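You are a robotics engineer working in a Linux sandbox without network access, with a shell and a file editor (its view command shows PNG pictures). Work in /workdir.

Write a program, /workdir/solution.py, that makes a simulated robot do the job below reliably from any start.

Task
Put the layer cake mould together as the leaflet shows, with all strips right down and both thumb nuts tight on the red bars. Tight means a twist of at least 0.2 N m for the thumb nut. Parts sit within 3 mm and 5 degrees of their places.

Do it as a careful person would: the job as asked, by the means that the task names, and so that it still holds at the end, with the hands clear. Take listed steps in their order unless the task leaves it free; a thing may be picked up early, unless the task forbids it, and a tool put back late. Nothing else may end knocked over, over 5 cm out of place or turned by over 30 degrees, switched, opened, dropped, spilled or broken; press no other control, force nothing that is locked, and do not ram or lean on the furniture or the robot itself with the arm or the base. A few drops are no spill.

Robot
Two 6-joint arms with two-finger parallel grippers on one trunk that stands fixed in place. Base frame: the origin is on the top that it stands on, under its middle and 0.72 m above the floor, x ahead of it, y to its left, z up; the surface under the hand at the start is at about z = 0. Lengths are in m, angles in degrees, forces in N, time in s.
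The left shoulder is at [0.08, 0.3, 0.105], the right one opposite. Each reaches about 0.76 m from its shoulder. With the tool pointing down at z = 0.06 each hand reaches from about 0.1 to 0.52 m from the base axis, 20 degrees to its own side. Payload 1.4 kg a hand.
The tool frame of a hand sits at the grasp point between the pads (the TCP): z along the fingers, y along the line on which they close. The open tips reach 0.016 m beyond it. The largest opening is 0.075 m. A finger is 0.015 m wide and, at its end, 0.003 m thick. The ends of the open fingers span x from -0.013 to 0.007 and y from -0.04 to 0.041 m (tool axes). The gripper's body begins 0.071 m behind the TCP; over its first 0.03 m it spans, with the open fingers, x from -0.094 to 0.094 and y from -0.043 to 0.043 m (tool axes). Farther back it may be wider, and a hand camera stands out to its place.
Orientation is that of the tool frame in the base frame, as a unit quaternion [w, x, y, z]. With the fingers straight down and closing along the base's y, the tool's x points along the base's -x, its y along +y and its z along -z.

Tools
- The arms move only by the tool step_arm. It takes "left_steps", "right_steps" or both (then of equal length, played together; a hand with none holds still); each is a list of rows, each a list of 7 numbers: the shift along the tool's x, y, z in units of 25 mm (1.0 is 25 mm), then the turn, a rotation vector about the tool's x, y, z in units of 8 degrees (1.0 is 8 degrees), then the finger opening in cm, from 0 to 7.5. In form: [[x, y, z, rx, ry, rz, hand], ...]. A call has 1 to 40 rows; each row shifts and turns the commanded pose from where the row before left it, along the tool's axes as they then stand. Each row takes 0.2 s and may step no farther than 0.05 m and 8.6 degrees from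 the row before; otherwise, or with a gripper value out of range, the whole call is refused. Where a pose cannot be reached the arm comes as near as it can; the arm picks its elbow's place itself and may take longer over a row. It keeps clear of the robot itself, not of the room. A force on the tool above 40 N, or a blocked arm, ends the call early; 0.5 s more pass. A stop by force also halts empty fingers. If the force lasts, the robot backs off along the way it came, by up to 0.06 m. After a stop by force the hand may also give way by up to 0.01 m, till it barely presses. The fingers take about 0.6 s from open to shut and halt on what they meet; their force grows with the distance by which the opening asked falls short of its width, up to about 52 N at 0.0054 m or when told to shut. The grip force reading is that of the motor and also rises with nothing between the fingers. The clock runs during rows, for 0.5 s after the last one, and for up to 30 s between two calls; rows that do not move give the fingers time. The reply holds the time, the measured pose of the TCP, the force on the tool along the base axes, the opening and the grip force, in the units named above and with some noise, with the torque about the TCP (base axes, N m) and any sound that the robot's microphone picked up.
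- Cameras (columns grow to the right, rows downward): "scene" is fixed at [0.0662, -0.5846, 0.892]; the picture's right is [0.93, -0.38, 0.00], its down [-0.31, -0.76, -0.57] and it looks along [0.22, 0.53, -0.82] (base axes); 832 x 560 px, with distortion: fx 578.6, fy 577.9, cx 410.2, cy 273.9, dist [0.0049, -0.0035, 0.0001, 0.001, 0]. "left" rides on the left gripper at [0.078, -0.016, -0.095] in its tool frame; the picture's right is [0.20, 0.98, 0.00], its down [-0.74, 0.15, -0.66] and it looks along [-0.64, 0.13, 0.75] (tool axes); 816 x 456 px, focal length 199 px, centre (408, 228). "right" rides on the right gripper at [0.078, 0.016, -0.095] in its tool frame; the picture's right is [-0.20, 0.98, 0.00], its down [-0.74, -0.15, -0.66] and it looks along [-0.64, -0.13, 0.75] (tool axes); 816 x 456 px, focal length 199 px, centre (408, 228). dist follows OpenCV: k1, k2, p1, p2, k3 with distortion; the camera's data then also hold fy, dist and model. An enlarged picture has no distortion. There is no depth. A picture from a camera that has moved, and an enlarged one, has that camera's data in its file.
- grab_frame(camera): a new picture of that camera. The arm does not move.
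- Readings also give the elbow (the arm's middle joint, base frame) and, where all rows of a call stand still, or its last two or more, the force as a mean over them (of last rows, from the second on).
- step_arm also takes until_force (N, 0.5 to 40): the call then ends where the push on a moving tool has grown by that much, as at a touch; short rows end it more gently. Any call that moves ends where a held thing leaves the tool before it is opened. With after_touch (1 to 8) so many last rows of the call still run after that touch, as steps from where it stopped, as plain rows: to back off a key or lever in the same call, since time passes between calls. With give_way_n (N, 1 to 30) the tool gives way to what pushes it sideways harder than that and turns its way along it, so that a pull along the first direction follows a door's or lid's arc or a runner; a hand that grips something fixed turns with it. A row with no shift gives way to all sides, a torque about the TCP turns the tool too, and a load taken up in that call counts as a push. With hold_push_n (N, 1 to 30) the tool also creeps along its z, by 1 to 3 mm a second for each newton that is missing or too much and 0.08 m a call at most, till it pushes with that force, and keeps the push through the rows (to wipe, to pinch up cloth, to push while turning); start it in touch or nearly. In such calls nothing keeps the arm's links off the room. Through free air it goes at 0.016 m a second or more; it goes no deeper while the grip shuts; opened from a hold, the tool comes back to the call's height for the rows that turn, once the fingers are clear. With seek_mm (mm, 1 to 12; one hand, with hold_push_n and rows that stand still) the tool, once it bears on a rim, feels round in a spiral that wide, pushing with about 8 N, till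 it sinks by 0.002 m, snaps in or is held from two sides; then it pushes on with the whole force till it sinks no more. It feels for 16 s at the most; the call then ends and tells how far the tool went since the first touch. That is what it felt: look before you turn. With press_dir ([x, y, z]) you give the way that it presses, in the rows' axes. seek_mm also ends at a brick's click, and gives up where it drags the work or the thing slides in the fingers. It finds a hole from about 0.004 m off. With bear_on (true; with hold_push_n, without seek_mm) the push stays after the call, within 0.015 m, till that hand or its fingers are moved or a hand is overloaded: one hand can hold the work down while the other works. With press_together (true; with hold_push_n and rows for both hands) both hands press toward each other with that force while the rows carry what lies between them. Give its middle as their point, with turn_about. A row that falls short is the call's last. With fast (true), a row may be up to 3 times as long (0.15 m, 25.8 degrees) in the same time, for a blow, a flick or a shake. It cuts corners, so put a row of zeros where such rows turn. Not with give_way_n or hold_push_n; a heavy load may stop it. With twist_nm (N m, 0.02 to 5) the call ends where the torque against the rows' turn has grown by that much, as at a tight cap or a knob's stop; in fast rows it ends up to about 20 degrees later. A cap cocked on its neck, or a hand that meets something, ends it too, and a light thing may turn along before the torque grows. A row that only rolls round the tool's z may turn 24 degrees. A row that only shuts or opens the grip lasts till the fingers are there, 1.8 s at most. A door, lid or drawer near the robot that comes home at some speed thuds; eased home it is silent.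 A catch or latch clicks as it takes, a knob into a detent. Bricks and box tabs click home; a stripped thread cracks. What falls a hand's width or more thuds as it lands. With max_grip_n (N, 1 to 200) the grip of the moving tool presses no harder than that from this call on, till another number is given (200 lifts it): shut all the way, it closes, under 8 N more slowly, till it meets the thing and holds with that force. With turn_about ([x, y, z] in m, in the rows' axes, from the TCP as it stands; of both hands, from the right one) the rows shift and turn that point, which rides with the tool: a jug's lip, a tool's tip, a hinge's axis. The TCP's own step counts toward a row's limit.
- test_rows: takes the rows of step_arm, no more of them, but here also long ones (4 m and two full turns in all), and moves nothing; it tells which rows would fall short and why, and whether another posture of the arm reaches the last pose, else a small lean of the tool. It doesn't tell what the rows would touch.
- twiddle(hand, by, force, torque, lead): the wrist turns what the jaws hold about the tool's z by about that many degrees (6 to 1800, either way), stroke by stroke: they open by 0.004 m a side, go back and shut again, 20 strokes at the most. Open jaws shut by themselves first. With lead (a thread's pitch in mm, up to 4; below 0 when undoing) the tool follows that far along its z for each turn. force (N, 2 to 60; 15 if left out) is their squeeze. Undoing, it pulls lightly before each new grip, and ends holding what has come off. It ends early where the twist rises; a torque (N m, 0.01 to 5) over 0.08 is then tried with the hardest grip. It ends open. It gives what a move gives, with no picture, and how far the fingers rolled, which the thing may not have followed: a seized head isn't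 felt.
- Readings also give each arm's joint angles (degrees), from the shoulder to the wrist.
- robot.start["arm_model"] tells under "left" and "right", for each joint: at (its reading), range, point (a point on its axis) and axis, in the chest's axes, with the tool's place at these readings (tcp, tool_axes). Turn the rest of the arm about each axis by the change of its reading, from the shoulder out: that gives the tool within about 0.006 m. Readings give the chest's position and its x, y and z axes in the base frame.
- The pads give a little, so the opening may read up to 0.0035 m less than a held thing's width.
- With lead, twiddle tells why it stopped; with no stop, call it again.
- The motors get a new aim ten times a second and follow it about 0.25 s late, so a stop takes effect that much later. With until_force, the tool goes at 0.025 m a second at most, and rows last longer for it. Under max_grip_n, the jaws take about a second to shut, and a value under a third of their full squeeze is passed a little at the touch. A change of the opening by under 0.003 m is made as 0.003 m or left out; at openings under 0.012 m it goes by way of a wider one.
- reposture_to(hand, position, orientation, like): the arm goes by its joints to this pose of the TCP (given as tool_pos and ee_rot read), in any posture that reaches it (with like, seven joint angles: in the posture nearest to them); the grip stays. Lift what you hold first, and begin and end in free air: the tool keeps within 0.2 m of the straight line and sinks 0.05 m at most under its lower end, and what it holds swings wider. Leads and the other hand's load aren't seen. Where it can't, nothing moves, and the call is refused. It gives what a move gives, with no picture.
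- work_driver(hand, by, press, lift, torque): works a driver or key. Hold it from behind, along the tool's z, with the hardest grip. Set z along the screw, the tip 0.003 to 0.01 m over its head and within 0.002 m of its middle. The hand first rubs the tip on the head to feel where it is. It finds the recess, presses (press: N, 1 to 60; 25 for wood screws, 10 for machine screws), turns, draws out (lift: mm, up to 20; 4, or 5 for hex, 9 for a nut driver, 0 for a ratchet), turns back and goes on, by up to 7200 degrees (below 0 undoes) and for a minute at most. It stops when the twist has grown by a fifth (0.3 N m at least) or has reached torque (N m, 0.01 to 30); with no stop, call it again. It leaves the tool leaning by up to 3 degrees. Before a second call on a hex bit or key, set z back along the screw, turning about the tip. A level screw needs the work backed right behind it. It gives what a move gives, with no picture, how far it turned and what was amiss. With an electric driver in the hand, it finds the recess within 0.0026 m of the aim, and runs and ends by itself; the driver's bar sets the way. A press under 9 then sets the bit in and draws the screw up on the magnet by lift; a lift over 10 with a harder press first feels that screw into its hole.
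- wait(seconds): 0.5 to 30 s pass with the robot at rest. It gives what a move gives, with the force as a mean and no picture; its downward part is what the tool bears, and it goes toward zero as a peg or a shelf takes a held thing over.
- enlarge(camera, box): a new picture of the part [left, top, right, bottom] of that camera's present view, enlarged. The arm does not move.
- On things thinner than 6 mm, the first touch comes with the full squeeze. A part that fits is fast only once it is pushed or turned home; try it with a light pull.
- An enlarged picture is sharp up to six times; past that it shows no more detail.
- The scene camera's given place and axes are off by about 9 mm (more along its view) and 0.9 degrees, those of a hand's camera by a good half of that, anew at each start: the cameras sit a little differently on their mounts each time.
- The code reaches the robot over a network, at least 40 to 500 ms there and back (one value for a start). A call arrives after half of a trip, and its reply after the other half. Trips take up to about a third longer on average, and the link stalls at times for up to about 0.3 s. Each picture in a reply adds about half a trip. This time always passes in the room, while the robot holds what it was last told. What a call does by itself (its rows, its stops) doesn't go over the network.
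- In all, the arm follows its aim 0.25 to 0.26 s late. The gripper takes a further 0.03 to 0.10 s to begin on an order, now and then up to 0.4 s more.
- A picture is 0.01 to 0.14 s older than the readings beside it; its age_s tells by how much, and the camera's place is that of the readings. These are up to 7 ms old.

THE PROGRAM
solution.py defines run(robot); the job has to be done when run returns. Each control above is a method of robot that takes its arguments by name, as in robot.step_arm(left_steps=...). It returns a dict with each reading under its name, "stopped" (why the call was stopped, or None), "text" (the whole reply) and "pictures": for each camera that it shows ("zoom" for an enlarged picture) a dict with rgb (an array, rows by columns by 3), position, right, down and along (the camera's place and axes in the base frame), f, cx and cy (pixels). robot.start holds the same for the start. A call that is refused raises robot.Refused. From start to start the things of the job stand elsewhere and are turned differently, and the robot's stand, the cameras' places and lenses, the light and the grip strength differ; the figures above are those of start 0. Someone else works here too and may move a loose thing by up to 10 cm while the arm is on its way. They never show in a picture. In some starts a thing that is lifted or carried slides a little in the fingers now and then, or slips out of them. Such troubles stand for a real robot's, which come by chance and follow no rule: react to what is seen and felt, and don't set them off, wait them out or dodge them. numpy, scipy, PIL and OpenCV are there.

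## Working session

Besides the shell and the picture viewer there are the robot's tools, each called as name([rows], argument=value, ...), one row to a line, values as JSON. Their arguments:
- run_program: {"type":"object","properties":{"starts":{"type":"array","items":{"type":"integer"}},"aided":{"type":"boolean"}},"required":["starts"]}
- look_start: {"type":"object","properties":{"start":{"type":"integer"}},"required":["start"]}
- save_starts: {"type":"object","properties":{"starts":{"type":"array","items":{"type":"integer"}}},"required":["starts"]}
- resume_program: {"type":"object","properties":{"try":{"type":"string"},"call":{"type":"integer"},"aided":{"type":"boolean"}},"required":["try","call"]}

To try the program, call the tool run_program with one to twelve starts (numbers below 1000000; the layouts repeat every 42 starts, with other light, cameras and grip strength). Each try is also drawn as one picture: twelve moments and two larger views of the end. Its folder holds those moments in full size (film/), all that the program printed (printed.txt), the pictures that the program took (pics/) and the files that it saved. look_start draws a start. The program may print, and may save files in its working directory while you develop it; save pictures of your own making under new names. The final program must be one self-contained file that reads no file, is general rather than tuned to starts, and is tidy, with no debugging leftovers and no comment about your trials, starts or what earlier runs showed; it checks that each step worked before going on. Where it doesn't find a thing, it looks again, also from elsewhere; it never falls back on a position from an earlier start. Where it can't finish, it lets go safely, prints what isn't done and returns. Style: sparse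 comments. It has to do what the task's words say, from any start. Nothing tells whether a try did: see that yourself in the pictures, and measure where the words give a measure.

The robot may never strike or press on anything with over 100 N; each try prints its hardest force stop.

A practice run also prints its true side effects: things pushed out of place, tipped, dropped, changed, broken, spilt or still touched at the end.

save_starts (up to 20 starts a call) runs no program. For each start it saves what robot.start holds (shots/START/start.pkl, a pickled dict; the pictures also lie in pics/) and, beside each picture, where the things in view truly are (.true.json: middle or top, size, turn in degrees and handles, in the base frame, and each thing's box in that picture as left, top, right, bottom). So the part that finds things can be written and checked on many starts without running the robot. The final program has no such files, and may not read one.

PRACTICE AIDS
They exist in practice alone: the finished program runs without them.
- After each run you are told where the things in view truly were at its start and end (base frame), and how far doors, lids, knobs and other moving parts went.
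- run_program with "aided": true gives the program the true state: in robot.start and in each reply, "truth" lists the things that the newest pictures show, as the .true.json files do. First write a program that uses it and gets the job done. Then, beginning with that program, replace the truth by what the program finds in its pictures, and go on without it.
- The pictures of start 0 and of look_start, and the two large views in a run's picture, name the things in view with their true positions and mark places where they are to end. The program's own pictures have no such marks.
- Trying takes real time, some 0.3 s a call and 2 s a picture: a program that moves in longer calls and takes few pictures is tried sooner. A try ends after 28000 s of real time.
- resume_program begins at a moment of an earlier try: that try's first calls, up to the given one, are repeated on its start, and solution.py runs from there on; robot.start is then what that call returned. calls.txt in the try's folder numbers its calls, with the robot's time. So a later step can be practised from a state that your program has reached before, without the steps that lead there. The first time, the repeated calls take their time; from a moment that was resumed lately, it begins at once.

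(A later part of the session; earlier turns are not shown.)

```bash
cd /workdir; cat dev/parts/h_job.py
```

```text
# The job

SLIDE = spread(0.7, 0.05, 0.7, 0.15, 0.7, 0.05)   # of a part in the fingers
CREEP = spread(0.4, 0.4, 0, 0, 0, 0.15)           # of a thing on the table
SLIP = spread(5, 0.1, 5, 0.3, 9, 0.1)             # the same, when it slides in earnest
SWIVEL = spread(0, 0, 0, 0, 0, 1.5)               # of a bar on its stud
ACROSS = spread(3, 3, 3, 1, 1, 1)                 # of a part in one hand as the other sees it
PITCH, TWIST = 1.25, 0.38                         # the studs' thread; N m to tighten to


class Job(Planner):
    def __init__(self, robot):
        super().__init__(robot)
        self.done = {}

    def look(self, camera, box=None, depth=np.inf):
        return self.hide_fingers(self.view(camera, box, depth))

    def travel(self, hand, goal):
        """Takes the hand over everything to above the goal posture."""
        up, across = self.route(hand, goal)
        if abs(up[-1] - up[0]).max() > DEG:
            hand.follow(up, 25 if up[0, 2] > 55 * DEG else 8)
        for q in across:
            hand.swing(q)
        hand.follow(across[-1:])

    def descend(self, hand, goal):
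        """Comes down from above to the goal pose."""
        q, miss = hand.angles(goal, hand.arm.q, slack=2 * DEG)
        if miss > 2:
            raise Trouble(f"the {hand.side} arm can't reach")
        if norm(hand.miss(self.column(hand, q, hand.tool.world()[2, 3])[-1])[:3]) > 20:
            self.travel(hand, q)
        hand.follow(self.column(hand, q, hand.tool.world()[2, 3])[::-1], 10)

    def park(self, hand):
        if abs(hand.arm.q - PARKED).max() > 5 * DEG:
            self.travel(hand, PARKED)

    def use(self, hand):
        self.active, self.watcher = hand, None
        self.park(self.other(hand))

    def tour(self, hand, points, count):
        """Views of these points from as many different postures."""
        used = []
        for _ in range(count):
            self.use(hand)
            seen, eyes = self.sight(hand, points, PARKED)
            worth = seen - norm(eyes - points.mean(0), axis=1) / 1500
            for posture in used:
                worth -= 0.4 * np.exp(-(norm(LOOKOUTS - posture, axis=1) / (50 * DEG)) ** 2)
            used.append(self.lookout(hand, worth, PARKED))
            self.travel(hand, used[-1])
            if not hand.calibrated and hand.gap > 70:
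                hand.calibrated = self.fit_fingers(hand)
            yield self.look(hand.camera)

    def watch(self, hand, goal, base):
        """Sends the other hand to look on from the side, for one camera tells depth badly."""
        other, tool = self.other(hand), hand.poses(goal)
        part = mapped(tool @ hand.held.value, hand.held.shape.points[::10])
        seen, eyes = self.sight(other, part, goal)
        ground = self.sight(other, mapped(base.world(), base.shape.patches[0][0][::3]), goal)[0]
        rays = part.mean(0) - eyes
        distances = norm(rays, axis=1)
        worth = seen * (1 + 0.7 * abs(rays @ tool[:3, 1]) / distances) + ground - distances / 700
        with suppress(Trouble):
            self.travel(other, self.lookout(other, worth, goal))
            self.watcher = other if self.confirm(self.look(other.camera), base) else None

    def look_down(self):
        for hand in self.hands:
            self.park(hand)
        self.overview = self.look(self.scene)
        self.scan(self.overview)

    def survey(self):
        self.look_down()
        for hand in self.hands:
            hand.calibrated = self.fit_fingers(hand)
            place = self.plate.world() if self.plate.known() else self.plate.last
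            for view in self.tour(hand, mapped(place, PLATE.patches[0][0]), 4):
                self.scan(view)
        for body in self.loose:
            with suppress(Trouble):
                self.find(body)

    def find(self, body):
        """Looks for a thing from above, then with the hands where it was, then all over the table."""
        if not body.known():
            self.look_down()
        areas = [body.last[:3, 3] * (1, 1, 0) + circle(100, 0, 12),
                 *(circle(150, 0, 12) + (400, y, 0) for y in (300, -300, 0))]
        for points in areas:
            for hand in sorted(self.hands, key=lambda hand: norm(hand.arm.stand[:3, 3] - points.mean(0))):
                for view in self.tour(hand, points, 0 if body.known() else 2):
                    self.scan(view)
                    if body.handled and body.value is None:
                        self.spot(view, body)
        if not body.known():
            raise Trouble(f"the {body.shape.name} is not to be found")

    def spot(self, view, part):
        """Finds a lost part in a view, and then once more in an enlargement, which tells its sides apart."""
        self.locate([view, self.overview], part, 0.55)
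        if part.known():
            box = view.camera.box_around(mapped(part.world(), 1.3 * part.shape.points))
            hint, last = (part.shape, part.parent, part.value, DROPPED), part.last
            part.forget()
            part.last = last
            self.locate([self.look(view.camera, box), self.overview], part, 0.45, [hint])

    def check(self, hand, base):
        """Looks at the base, which must be where it is thought to be, and at what is held."""
        views, fit, part = [self.look(hand.camera)], None, hand.held
        if part and not hand.holds(KINDS[part.shape].width):
            raise Trouble(f"the {part.shape.name} has slipped out")
        if base:
            base.loosen(CREEP)
            fit = self.confirm(views[0], base)
            if not fit:
                base.loosen(ON_TABLE * (0.5, 0.5, 0, 0, 0, 0.5))
                hand.arm.loosen(np.full(12, 0.3 * DEG))
                fit = self.confirm(views[0], base)
            if not fit:
                base.forget()
                if not base.handled:
                    self.search(views[0], base)
                raise Trouble(f"the {base.shape.name} is not where it was")
        if self.watcher:
            points = np.vstack([mapped(body.world(), body.shape.points) for body in (base, part) if body])
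            view = self.look(self.watcher.camera, self.watcher.camera.box_around(points))
            views += [view] if self.confirm(view, base) else []
        if part and not self.track(views, part, SLIDE, SLIP):
            raise Trouble(f"the {part.shape.name} can't be made out in the fingers")
        return fit, views

    def pinch(self, hand, part, origin, grip):
        """Shuts the fingers on a part, with the tool at the pose grip from origin."""
        kind, base = KINDS[part.shape], part.parent or part
        above = raised(grip, part.shape.height - kind.z + 8)[0]
        self.use(hand)
        self.travel(hand, hand.angles(origin.world() @ above)[0])
        hand.opening = kind.opening
        self.check(hand, base)
        self.descend(hand, origin.world() @ above)
        fit, _ = self.check(hand, base)
        part.handled = True
        if fit.support(part) < 0.3:
            part.forget()
            raise Trouble(f"the {part.shape.name} is not where it was")
        hand.settle(origin.world() @ above, 3)
        hand.clasp(origin.world() @ raised(grip, -kind.press)[0], kind.width, part.shape.name)

    def take(self, hand, part, grip):
        """Notes that the fingers hold a part, which they have drawn true to their pads."""
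        part.attach(hand.tool)
        hand.held = part
        part.loosen(spread(0.5, 1, 0.5, 2, 0.5, 1.5))
        rows = [1, 3, 5]
        self.belief.measure((adjoint(part.value) @ part.jacobian_from(hand.tool))[rows],
                            -untwist(part.value @ grip)[rows], (0.2, 0.7 * DEG, 0.3 * DEG))

    def pick(self, hand, part, grip):
        self.pinch(hand, part, part, grip)
        self.take(hand, part, grip)
        hand.rise(KINDS[part.shape].rise)

    def hand_over(self, giver, place):
        """Passes a part in the air to the other hand, which takes it the right way up."""
        part, taker = giver.held, self.other(giver)
        proper, side = part.shape.proper, part.shape.side
        self.use(giver)
        self.check(giver, None)
        posture, grip = self.meeting(giver, place)
        self.travel(giver, posture)
        taker.opening = KINDS[proper].opening + WIDER
        self.travel(taker, taker.angles(part.world() @ grip @ BACK[2])[0])
        try:
            for back in BACK[:0:-1]:
                taker.settle(part.world() @ grip @ back, 3)
                if not giver.holds(KINDS[part.shape].width):
                    raise Trouble(f"the {proper.name} has slipped out")
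                depth = norm(mapped(part.seen_from(taker.camera), part.shape.points), axis=1).max()
                if not self.track([self.look(taker.camera, depth=depth)], part, ACROSS, 2 * ACROSS):
                    raise Trouble(f"the {proper.name} can't be made out in the other hand")
            for back in BACK[1::-1]:
                taker.settle(part.world() @ grip @ back, 2)
            taker.clasp(part.world() @ grip, KINDS[proper].width, proper.name)
        except Trouble:
            part.loosen(3 * ACROSS)
            taker.withdraw(45)
            raise
        giver.grip(KINDS[part.shape].opening + WIDER)
        giver.held, part.shape = None, proper
        part.reset(part.value @ side, ACROSS / 2)
        self.take(taker, part, inv(side) @ grip)
        giver.withdraw(45)
        taker.withdraw(45)

    def aim(self, hand, place, height):
        """The tool's pose that holds its part so high over the place."""
        return raised(place.world(), height)[0] @ inv(hand.held.value)

    def offset(self, part, place):
        """How the part lies against the place, in the place's axes, whichever way round it is."""
        offsets = untwist(inv(place.world()) @ part.world() @ KINDS[part.shape].turns)
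        return offsets[abs(offsets[:, 5]).argmin()]

    def seated(self, part, place):
        """A groove is too shallow to tell by height alone, so a long strip must lie true in it."""
        x, y, z, roll, pitch, yaw = self.offset(part, place)
        if part.shape is LONG and place.base is self.plate and (abs(x) > 2 or abs(y) + 100 * abs(yaw) > 1.5):
            return False
        level = part.shape is NUT or np.hypot(roll, pitch) < 5 * DEG
        return level and np.hypot(x, y) < 6 and z < rest(part, place) + 3

    def line_up(self, hand, place, hover):
        for _ in range(2):
            hand.settle(self.aim(hand, place, hover), 1)
            self.check(hand, place.base)
            if norm(self.offset(hand.held, place)[:2]) < 1.5:
                break

    def lower(self, hand, place):
        """Lowers the part by stages until it sinks no more or is pushed aside, and pushes it home."""
        height, floor = self.offset(hand.held, place)[2], rest(hand.held, place)
        for _ in range(8):
            down = height < floor + 3
            goal = height - 8 if down else max(height - 14, floor - 2)
            hand.follow(hand.straight(self.aim(hand, place, goal)), 2.5, free=False)
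            before, (x, y, height) = height, self.offset(hand.held, place)[:3]
            self.note("lowered", hand, hand.held, place)
            if height > before - (3 if down else 1.5) or np.hypot(x, y) > 3:
                break

    def put(self, hand, place):
        part, grip = hand.held, hand.held.value
        kind = KINDS[part.shape]
        hover = kind.hover if place.base else kind.rise
        self.use(hand)
        goal = hand.angles(self.aim(hand, place, hover))[0]
        self.travel(hand, goal)
        if place.base:
            self.watch(hand, goal, place.base)
        self.check(hand, place.base)
        shift = np.zeros(2)
        for attempt in range(6):
            slide = untwist(inv(grip) @ part.value)
            if norm(slide[:3]) > 4 or norm(slide[3:]) > 5 * DEG:
                raise Trouble(f"the {part.shape.name} has slid in the fingers")
            trial = Place(place.base, place.value @ upright(*shift))
            if attempt == 0:
                self.descend(hand, self.aim(hand, place, hover))
            if place.base:
                self.line_up(hand, trial, hover)
            self.lower(hand, trial)
            self.check(hand, place.base)
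            self.note("seen", hand, part, place)
            if not place.base or self.seated(part, place):
                return self.release(hand, place)
            miss = self.offset(part, place)[:2]
            shift = np.clip(shift - 0.5 * miss + 0.8 * (attempt > 0) * circle(1, 0, 3)[attempt % 3, :2], -1.8, 1.8)
            hand.follow(hand.straight(self.aim(hand, place, hover + 1)), 6)
        raise Trouble(f"the {part.shape.name} does not go in")

    def release(self, hand, place):
        part = hand.held
        kind = KINDS[part.shape]
        hand.relax()
        hand.grip(kind.opening)
        part.attach(place.base)
        hand.held = None
        part.loosen(SETTLING)
        resting = self.offset(part, place) - (0, 0, rest(part, place), 0, 0, 0)
        axes = (inv(part.world()) @ place.world())[:3, :3]
        self.belief.measure(np.kron(np.eye(2), axes.T) @ part.jacobian_from(place.base), -resting,
                            kind.play if place.base else ON_TABLE)
        hand.rise(part.shape.height - kind.z + 8)
        if not place.base:
            self.check(hand, part)
        elif not self.track(self.check(hand, place.base)[1], part, 0 * SETTLING, 3 * SETTLING, 0.4):
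            part.forget()
            raise Trouble(f"the {part.shape.name} did not stay")
        self.note("released", hand, part, place)

    def note(self, *arguments):
        pass

    def install(self, part, place):
        """Moves a part until it sits in its place. False if it has come to lie where no hand gets at it."""
        for _ in range(6):
            for body in (self.plate, part.parent if isinstance(part.parent, Body) else part, part):
                self.find(body)
            if part.parent is self.plate and self.seated(part, place):
                return True
            move = self.plan(part, place)
            if move.cost == np.inf:
                if any(hand.held for hand in self.hands):
                    raise Trouble(f"the {part.shape.name} can't be set down as it is held")
                return False
            if not move.hand.held:
                self.pick(move.hand, part, move.grip)
            if move.place:
                self.put(move.hand, move.place)
            else:
                self.hand_over(move.hand, place)
        raise Trouble(f"the {part.shape.name} does not stay in its place")

    def recover(self):
        """Takes stock after a step that went wrong."""
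        if self.active:
            self.setbacks.append(self.active.tool.world())
        for hand in self.hands:
            hand.relax()
            if hand.held and not hand.holds(KINDS[hand.held.shape].width):
                hand.held.forget()
                hand.held = None
            if not hand.held and hand.opening == 0:
                hand.grip(hand.gap + 15)

    def persist(self, step, *arguments):
        """Tries a step again and again."""
        for _ in range(6):
            try:
                return step(*arguments)
            except (Trouble, self.robot.Refused) as trouble:
                print("Once more:", trouble)
                self.recover()
        return step(*arguments)

    def askew(self, bar):
        return abs(self.offset(bar, self.done[bar])[5]) > 3 * DEG

    def straighten(self, bar):
        """Turns a bar back by shutting the fingers on it as it ought to lie."""
        kind, place = KINDS[BAR], self.done[bar]
        grips = np.concatenate(kind.turns[:, None] @ grip_pose(kind.z, *grid((-45, 45), range(-30, 31, 10)).T))
        move = cheapest(Move(cost, hand, grip) for hand in self.hands for grip, cost in
                        zip(grips, self.rate(hand, place.world() @ grips, 20, kind, [bar, self.plate])))
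        if move.cost == np.inf:
            raise Trouble("no hand can straighten the clamp bar")
        self.pinch(move.hand, bar, place, move.grip)
        move.hand.grip(kind.opening)
        move.hand.rise(17)
        if not self.track(self.check(move.hand, self.plate)[1], bar, SWIVEL * 3, SWIVEL * 3):
            raise Trouble("the clamp bar can't be made out")

    def screw(self, nut, place):
        """Turns a nut down stroke by stroke until the twist twice stops the hand."""
        self.find(self.plate)
        bar = self.occupant(BAR, place)
        if self.askew(bar):
            self.straighten(bar)
        hand, grips = self.stroke(nut, place)
        feed = np.linspace(0, PITCH * (len(grips) - 1) / 36, len(grips))

        def path(lift=0):
            height = np.clip(self.offset(nut, place)[2], 0, 8)
            return hand.angles(upright(z=np.maximum(height - feed, 0) + lift) @ place.world() @ grips)[0]

        self.use(hand)
        hand.opening = KINDS[NUT].opening
        self.travel(hand, path()[len(grips) // 2])
        self.check(hand, self.plate)
        self.descend(hand, hand.poses(path(5)[len(grips) // 2]))
        stops = 0
        for _ in range(int(10 / feed[-1]) + 4):
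            back = path(5)
            hand.follow([*back[norm(back - hand.arm.q, axis=1).argmin()::-1], path()[0]], turn=15)
            nut.loosen(spread(0.1, 0.1, 1, 0.2, 0.2, 0))
            bar.loosen(SWIVEL)
            self.check(hand, self.plate)
            self.note("stroke", hand, nut, place)
            self.note("bar", hand, bar, self.done[bar])
            if self.askew(bar) and self.offset(nut, place)[2] > 1:
                raise Trouble("the clamp bar has turned")
            forth = path()
            hand.settle(hand.poses(forth[0]), 2.5)
            hand.grip(0)
            gripped = hand.holds(KINDS[NUT].width)
            stopped = gripped and hand.follow(forth, turn=3 if stops else 7.5, free=False, twist_nm=TWIST)
            if stopped:
                hand.relax()
            hand.grip(KINDS[NUT].opening)
            stops = stops + 1 if stopped and "torque" in stopped else 0
            if stops > 1 and self.offset(nut, place)[2] < 1.5:
                return hand.rise(12)
        raise Trouble("a thumb nut does not get tight")

    def next_part(self, parts, places):
        """The part and the place to do next: the hardest, while there is most room.

        Of the cross strips it is the easiest, for until one is in, the long strips tip over readily.
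        """
        for body in (self.plate, *(part.parent or part for part in parts)):
            self.find(body)
        costs = np.array([[self.transfer(part, part.world(), place).cost for place in places] for part in parts])
        rows, columns = linear_sum_assignment(np.minimum(costs, 20))
        for row, column in sorted(zip(rows, columns), key=costs.__getitem__, reverse=parts[0].shape is not CROSS):
            if self.plan(parts[row], places[column]).cost < np.inf:
                return parts[row], places[column]
        self.leaflet_worth = 0
        for hand in self.hands:
            for view in self.tour(hand, mapped(parts[0].world(), parts[0].shape.points), 1):
                self.scan(view)
        raise Trouble(f"no hand can bring a {parts[0].shape.name} to its place")

    def assemble(self):
        self.persist(self.survey)
        for shape, group in ((LONG, self.longs), (CROSS, self.crosses), (BAR, self.bars), (NUT, self.nuts)):
            parts, places = list(group), self.places[shape]
            for _ in range(3 * len(group)):
                part, place = self.persist(self.next_part, parts, places)
                if self.persist(self.install, part, place):
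                    if shape is NUT:
                        self.persist(self.screw, part, place)
                    self.done[part] = place
                    parts.remove(part)
                    places = [other for other in places if other is not place]
                if not parts:
                    break
            else:
                raise Trouble(f"a {shape.name} can't be got at")
        self.persist(self.inspect)

    def inspect(self):
        """Looks the mould over from several sides; only parts that sit true stay counted as done."""
        self.find(self.plate)
        for part in self.done:
            part.loosen(SETTLING + SWIVEL * (part.shape is BAR))
        points = mapped(self.plate.world(), border(100, 80, 50))
        fits = [self.confirm(view, self.plate) for hand in self.hands for view in self.tour(hand, points, 2)]
        if not any(fits):
            self.plate.forget()
            raise Trouble("the mould can't be made out")
        for part, place in list(self.done.items()):
            offset, support = self.offset(part, place), max(fit.support(part) for fit in fits if fit)
            self.note("inspected %.2f" % support, self.active, part, place)
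            if support < 0.4 or norm(offset[:3]) > 3 or norm(offset[3:5 if part.shape is NUT else 6]) > 5 * DEG:
                del self.done[part]

    def let_go(self, hand):
        """Sets down what the hand holds: in a free place, on the table or else right where it is."""
        part = hand.held
        for places in (self.vacancies(part), self.clearings(part)):
            with suppress(Trouble, self.robot.Refused):
                move = cheapest(self.transfer(part, None, place) for place in places)
                if hand.held and move.cost < np.inf:
                    self.put(hand, move.place)
        if hand.held:
            with suppress(Trouble, self.robot.Refused):
                down = raised(hand.tool.world(), -part.world()[2, 3])[0]
                hand.follow(hand.straight(down), 5, free=False, until_force=12)
            hand.grip(KINDS[part.shape].opening)
            hand.held = None

    def finish(self):
        """Gets the hands clear and tells what is not done."""
        for hand in sorted(self.hands, key=lambda hand: hand is not self.active):
            with suppress(Exception):
                if hand.held:
                    self.let_go(hand)
                self.park(hand)
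        for parts in (self.longs, self.crosses, self.bars, self.nuts):
            missing = len(set(parts) - set(self.done))
            if missing:
                print(f"Not done: {missing} of the {len(parts)} {parts[0].shape.name}s.")


def run(robot):
    job = Job(robot)
    try:
        job.assemble()
    except Exception as trouble:
        print("Giving up:", trouble)
    job.finish()
```

```bash
cd /workdir; ls runs/062_start116 runs/063_start116 runs/065_start116 | head -60; cat tmp/p4.py; cat dev/harness.py; cat dev/build.sh dev/final.py
```

```text
runs/062_start116:
calls.txt
film
film.png
log.txt
o0007_baseplate.jpg
o0007_longstrip.jpg
o0007_thumbnut.jpg
o0014_baseplate.jpg
o0014_clampbar.jpg
o0014_longstrip.jpg
o0014_thumbnut.jpg
o0017_baseplate.jpg
o0017_clampbar.jpg
o0017_crossstri.jpg
o0020_baseplate.jpg
o0020_clampbar.jpg
o0020_crossstri.jpg
o0023_baseplate.jpg
o0023_clampbar.jpg
o0023_longstrip.jpg
o0023_thumbnut.jpg
o0030_baseplate.jpg
o0030_clampbar.jpg
o0030_longstrip.jpg
o0030_thumbnut.jpg
o0033_baseplate.jpg
o0033_clampbar.jpg
o0033_crossstri.jpg
o0033_thumbnut.jpg
o0036_baseplate.jpg
o0036_crossstri.jpg
o0036_longstrip.jpg
o0036_thumbnut.jpg
o0039_baseplate.jpg
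o0039_clampbar.jpg
o0039_longstrip.jpg
o0039_thumbnut.jpg
o0044_longstrip.jpg
o0046_longstrip.jpg
o0055_baseplate.jpg
o0056_baseplate.jpg
o0057_baseplate.jpg
o0057_track0.jpg
o0057_track1.jpg
o0059_baseplate.jpg
o0060_baseplate.jpg
o0060_track0.jpg
o0060_track1.jpg
o0063_baseplate.jpg
o0064_baseplate.jpg
o0064_track0.jpg
o0064_track1.jpg
o0068_baseplate.jpg
o0069_baseplate.jpg
o0069_track0.jpg
o0069_track1.jpg
o0075_longstrip.jpg
o0077_longstrip.jpg
o0086_baseplate.jpg
from p2 import *
def studroom(B,m,part,shape):
    h=m.hand;kind=KINDS[shape];T=inv(B.plate.world())@m.place.world()@m.grip;r=99
    for o in (kind.opening,kind.width):
        P=mapped(T,h.finger_cloud(o))
        for x in STUDS: r=min(r,np.hypot(np.maximum(0,np.hypot(P[:,0]-x,P[:,1])-4),np.maximum(0,P[:,2]-77)).min())
    return r
for i in eval(sys.argv[1]):
    B=world(i);s=f'{i:2d} ';t0=time.time()
    for parts in (B.longs,B.crosses,B.bars,B.nuts):
        parts=[p for p in parts if p.known()];places=list(B.places[parts[0].shape]) if parts else [];s+='||'
        while parts:
            costs=np.array([[B.transfer(p,p.world(),pl).cost for pl in places] for p in parts])
            rows,cols=linear_sum_assignment(np.minimum(costs,20));c=costs[rows,cols];h=c.argmin() if parts[0].shape is CROSS else c.argmax()
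            part,place=parts.pop(rows[h]),places.pop(cols[h])
            for k in range(3):
                m=B.plan(part,place)
                if m.cost==np.inf: s+=' ***';part.parent,part.value=place;break
                s+=' %.1f%s%.0f'%(m.cost,m.hand.side[0],lean(m.grip))
                if m.place.base is B.plate and part.shape in(LONG,CROSS):
                    r=studroom(B,m,part,part.shape)
                    if r<8: s+='[%.1f]'%r
                part.parent,part.value=m.place
                if m.place.base is place.base and norm(m.place.value[:3,3]-place.value[:3,3])<1: break
                s+='>'
            if part.shape is NUT:
                try: h,G=B.stroke(part,place);s+='(%s %d %.0f)'%(h.side[0],len(G),lean(G[0]))
                except Trouble: s+='(***)'
    print(s,'%.0f'%(time.time()-t0),flush=True)
"""development wrapper: logs, overlays, snapshots"""
import sys,time,pickle,os,traceback,glob,builtins
sys.path.insert(0,'/workdir/dev')
import numpy as np,cv2,core
from core import *
np.set_printoptions(precision=2,suppress=True,linewidth=200)
NAMES={'base plate':'mould base plate','long strip':'long mould strip','cross strip':'cross mould strip'}
U=np.repeat([1,DEG],3)
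class Tap:
    def __init__(s,robot):
        s.r=robot;s.start=robot.start;s.Refused=robot.Refused;s.n=0;s.truth=robot.start.get('truth');s.clock=0;s.pics=0;s.last=None;s.seen={}
        s.watch(s.truth)
    def watch(s,truth):
        for t in truth or ():
            if 'mould strip' in t['name']: continue
            c=np.array(t['centre'])*1e3;old=s.seen.setdefault(t['name'],[])
            if not any(norm(c-o)<3 for o in old):
                if c[2]<15 or t['name'] not in('thumb nut','clamp bar'):
                    if len(old)>=(2 if t['name'] in('thumb nut','clamp bar') else 1): log('TRUTH moved',t['name'],c,t['yaw'],t['tilt'],'was',old[-1] if len(old)==1 else old)
                    old.append(c)
    def __getattr__(s,name):
        f=getattr(s.r,name)
        def call(**k):
            try: r=f(**k)
            except s.Refused as e: log('REFUSED',name,e);raise
            s.n+=1;s.clock=r.get('clock',s.clock);s.last=r
            if r.get('pictures'): s.pics+=1
            if r.get('truth') and r.get('pictures'): s.truth=r['truth'];s.watch(s.truth)
            extra=[l for l in r['text'].split('\n') if l.strip() and not l.startswith(('clock','left_','right_','chest','left joints allow','right joints allow','stopped'))]
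            if name not in('grab_frame','enlarge') and (extra or r['stopped']): log('TEXT',name,r['stopped'],extra)
            return r
        return call
tap=None;out=None;job=None
def log(*a): print(f'[{tap.n:4d} {tap.clock:6.1f}]',*a,file=out,flush=True)
def overlay(view,outlines,tag):
    im=cv2.resize(view.image.astype(np.uint8)[:,:,::-1],None,fx=1.5,fy=1.5,interpolation=cv2.INTER_CUBIC)
    for o in outlines:
        if not o.body.known() or o.view is not view: continue
        uv=view.pixels(mapped(o.body.seen_from(view.camera),o.points))
        for p,k in zip(uv,o.weights): cv2.circle(im,tuple(np.clip(np.rint(((p+.5)*1.5-.5)*4),-1e5,1e5).astype(int).tolist()),3,(0,255,255) if k>.4 else (255,0,255),-1,cv2.LINE_AA,2)
    cs,_=cv2.findContours(view.hidden,cv2.RETR_LIST,cv2.CHAIN_APPROX_SIMPLE);cv2.drawContours(im,[(c*1.5).astype(np.int32) for c in cs],-1,(255,128,0),1)
    cv2.imwrite(f'o{tap.n:04d}_{tag}.jpg',im,[1,80])
def truth_of(body):
    if not tap.truth: return None
    c=mapped(body.world(),np.array([[0,0,body.shape.boxes[:,1,2].max()/2]]))[0]
    ts=[t for t in tap.truth if t['name']==NAMES.get(body.shape.name,body.shape.name)]
    return min(ts,key=lambda t:norm(np.array(t['centre'])*1e3-c)) if ts else None
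def patch():
    fe=core.fit_edges
    def fit_edges(view,bodies,solids,blur):
        r=fe(view,bodies,solids,blur);fit_edges.last=(view,r,blur);fit_edges.n+=1;return r
    fit_edges.n=0
    core.fit_edges=fit_edges
    cf=Bench.confirm
    def confirm(self,view,body,*a,**k):
        W=body.value;b=self.blur(view,body);ok=cf(self,view,body,*a,**k);_,r,blur=fit_edges.last
        log('  confirm' if ok else '  CONFIRM-NOT',view.camera.name,body.shape.name,'blur %.1f'%b,'sup %.2f chi %.0f'%(r.support(body,self.parts_on(body)),r.surprise),'moved',untwist(inv(W)@body.value)/U,' '.join('%s%.2f/%d'%(o.body.shape.name[0],r.support(o.body),len(o.points)) for o in r.outlines))
        if not ok or not isinstance(body.parent,Frame): overlay(view,r.outlines,body.shape.name.replace(' ','')[:9])
        return ok
    Bench.confirm=confirm
    def wrap(cls,name,after=None,before=None):
        f=getattr(cls,name)
        def g(self,*a,**k):
            if before: before(self,*a,**k)
            r=f(self,*a,**k)
            if after: after(self,r,*a,**k)
            return r
        setattr(cls,name,g)
    wrap(Bench,'fit_fingers',lambda j,ok,h:log('fingers',h.side,ok,untwist(h.camera.value@inv(h.camera.nominal))/U))
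    tr=Bench.track
    def track(self,views,part,*a):
        W=part.value;n0=fit_edges.n;ok=tr(self,views,part,*a);wide=fit_edges.n-n0>1
        sv=self.belief.save();r=fe(views,[part],self.bodies(),0.8)
        log(('  TRACK-WIDE' if wide else '  track')+('' if ok else ' NOT'),part.shape.name,'moved',untwist(inv(W)@part.value)/U,' '.join('%.2f/%d'%(Fit([o],0).support(part),len(o.points)) for o in r.outlines))
        for i,v in enumerate(views): overlay(v,r.outlines,'track%d'%i)
        self.belief.restore(sv);return ok
    Bench.track=track
    wrap(Hand,'swing',lambda h,r,q:log('  swing',h.side,q/DEG,'miss',(q-h.arm.q)/DEG,'sag',h.sag/DEG))
    wrap(Hand,'follow',lambda h,r,p,*a,**k:log('  follow',h.side,'miss',(p[-1]-h.arm.q)/DEG,untwist(inv(h.poses(p[-1]))@h.tool.world())/U,'F',h.force,'gap %.1f'%h.gap))
    wrap(Hand,'settle',lambda h,r,g,*a,**k:log('  settle',h.side,h.miss(h.straight(g)[-1])/U))
    wrap(Hand,'grip',lambda h,r,o,*a,**k:log('  grip',h.side,o,'gap %.1f'%h.gap,tap.last.get(h.side+'_grip_force')))
    wrap(Job,'plan',lambda j,r,p,*a,**k:log('plan',sname(p.shape),'%.2f'%r.cost,*((r.hand.side,'lean %.0f'%(np.arcsin(min(1,np.hypot(*r.grip[:2,2])))/DEG),r.grip[:3,3]) if r.hand else ()),'to',*((r.place.base and r.place.base.shape.name,r.place.value[:3,3]) if r.place else ())))
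    wrap(Job,'meeting',lambda j,r,*a:log('plan meeting',r[0]/DEG,r[1][:3,3]))
    guessed=[]
    def located(j,r,views,part,*a):
        rows=sorted(guessed,key=lambda r:-r[0]);guessed.clear()
        rows[1:]=[r for r in rows[1:] if r[1]!=rows[0][1] or norm(r[4]-rows[0][4])>3 or r[0]<rows[0][0]-.1]
        log('  guesses',' | '.join('%.2f %s %s chi%.0f %s t%.0f'%(*r[:4],r[4].round(),r[5]) for r in rows[:2]))
        if not part.known(): return log('located NOT',part.shape.name)
        t=truth_of(part);W=part.world()@part.shape.side
        log('located',sname(part.shape),part.parent and part.parent.shape.name,mapped(W,np.array([[0,0,part.shape.proper.height/2]]))[0],'tilt %.0f'%(np.arccos(np.clip(W[2,2],-1,1))/DEG),'truth',t and (t['centre'],t['tilt']))
        sv=j.belief.save();f=fe(views,[part],j.bodies(),.8);overlay(views[0],f.outlines,'located');j.belief.restore(sv)
    wrap(Job,'locate',located)
    wrap(Job,'stroke',lambda j,r,*a:log('plan stroke',r[0].side,len(r[1]),'lean %.0f'%(np.arcsin(np.hypot(*r[1][0,:2,2]))/DEG)))
    wrap(Job,'survey',lambda j,r:report(j))
    for n in('install','screw','recover','hand_over'): wrap(Job,n,None,lambda j,*a,n=n:snapshot(j,n,a))
    vw=Bench.view
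    def view(self,camera,box=None,depth=np.inf):
        r=vw(self,camera,box,depth)
        for h in self.hands:
            if h.camera is camera:
                p=next(iter(tap.last['pictures'].values()))
                e=untwist(inv(h.arm.as_read(h.arm.q)[0])@camera_pose(p)@inv(camera.nominal))/U
                if box is None and norm(e[3:])>.5: log('LATE',e)
        return r
    Bench.view=view
    def note(self,tag,hand,part,place=None):
        if tag=='guess':
            W=hand.world()@hand.shape.side
            return guessed.append((place,sname(hand.shape)+('@' if hand.parent else ''),"+".join("%.2f/%d"%(Fit([o],0).support(hand),len(o.points)) for o in part.outlines),part.surprise,mapped(W,np.array([[0,0,hand.shape.proper.height/2]]))[0],np.arccos(np.clip(W[2,2],-1,1))/DEG))
        t=truth_of(part) if tag!='lowered' else None
        log(tag,part.shape.name,'off',self.offset(part,place)/U,'F',hand.force,'gap %.1f'%hand.gap,*(('truth',t['centre'],t['yaw'],t['tilt'],t['foot_top_z']) if t else ()))
    Job.note=note
    wrap(Job,'watch',lambda j,r,*a:j.watcher or log('NO WATCHER'))
    def pr(*a): log('PRINT',*a)
    core.print=pr
def sname(o): return next(k for k,v in vars(core).items() if v is o)
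class SP(pickle.Pickler):
    def persistent_id(s,o):
        if isinstance(o,Tap): return 'tap'
        if isinstance(o,Shape) and o.name!='finger': return sname(o)
class SU(pickle.Unpickler):
    def persistent_load(s,n):
        return tap if n=='tap' else getattr(core,n,None) or next(v for v in vars(core).values() if isinstance(v,Shape) and v.name==n and v.proper is v)
def snapshot(job,tag='',args=()):
    job.snap=args
    with open(f'state{tap.n:04d}.pkl','wb') as f: SP(f).dump(job)
    log('SNAPSHOT',tag)
def load(path): return SU(open(path,'rb')).load()
def report(job):
    for b in job.loose+[job.leaflet]:
        if b.known():
            W=b.world();t=truth_of(b);log('at',b.shape.name,W[:3,3],'yaw %.1f'%(np.arctan2(W[1,0],W[0,0])/DEG),'truth',t and (t['centre'],t['yaw']))
        else: log('UNKNOWN',b.shape.name)
    for h in job.hands: log(h.side,'offsets',h.arm.value/DEG,'base',untwist(inv(h.arm.stand)@h.arm.parent.value)/U,'mount',untwist(h.camera.value@inv(h.camera.nominal))/U)
def start(robot,body,n=0):
    global tap,out
    out=open('log.txt','w');tap=type('T',(),dict(n=0,clock=0));tap=Tap(robot);tap.n=n;patch();t0=time.time()
    try: body(tap)
    except Exception: log('EXCEPTION',traceback.format_exc());print(traceback.format_exc().split('\n')[-2][:100])
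    print('calls',tap.n,'pics',tap.pics,'clock',tap.clock,'real %.0f cpu %.0f'%(time.time()-t0,time.process_time()))

def inject(drops,side=(3,8)):
    """drops: {shape: pick number}; emulates a slip on the way up"""
    import re
    rng=np.random.default_rng(int(re.findall(r'start(\d+)',os.getcwd())[0]))
    pk=Job.pick;count={}
    def pick(job,hand,part,grip):
        pk(job,hand,part,grip)
        count[part.shape]=count.get(part.shape,0)+1
        if drops.get(part.shape)==count[part.shape]:
            hand.follow(job.column(hand,hand.arm.q,rng.uniform(120,150)),25)
            hand.follow(hand.straight(hand.tool.world()@upright(rng.normal()*2,rng.choice((-1,1))*rng.uniform(*side))),10)
            hand.grip(hand.gap+9);hand.grip(0)
            raise Trouble('injected slip')
    Job.pick=pick
#!/bin/sh
cd /workdir/dev; cat parts/*.py > core.py
import re
s=open('/workdir/dev/core.py').read()
s=s.replace('''    def note(self, *arguments):
        pass

''','')
s=re.sub(r'(?m)^ *self\.note\(.*\)\n','',s)
assert 'note(' not in s
open('/workdir/solution.py','w').write(s.rstrip()+'\n')
print(len(s.split('\n')),max(map(len,s.split('\n'))))
```

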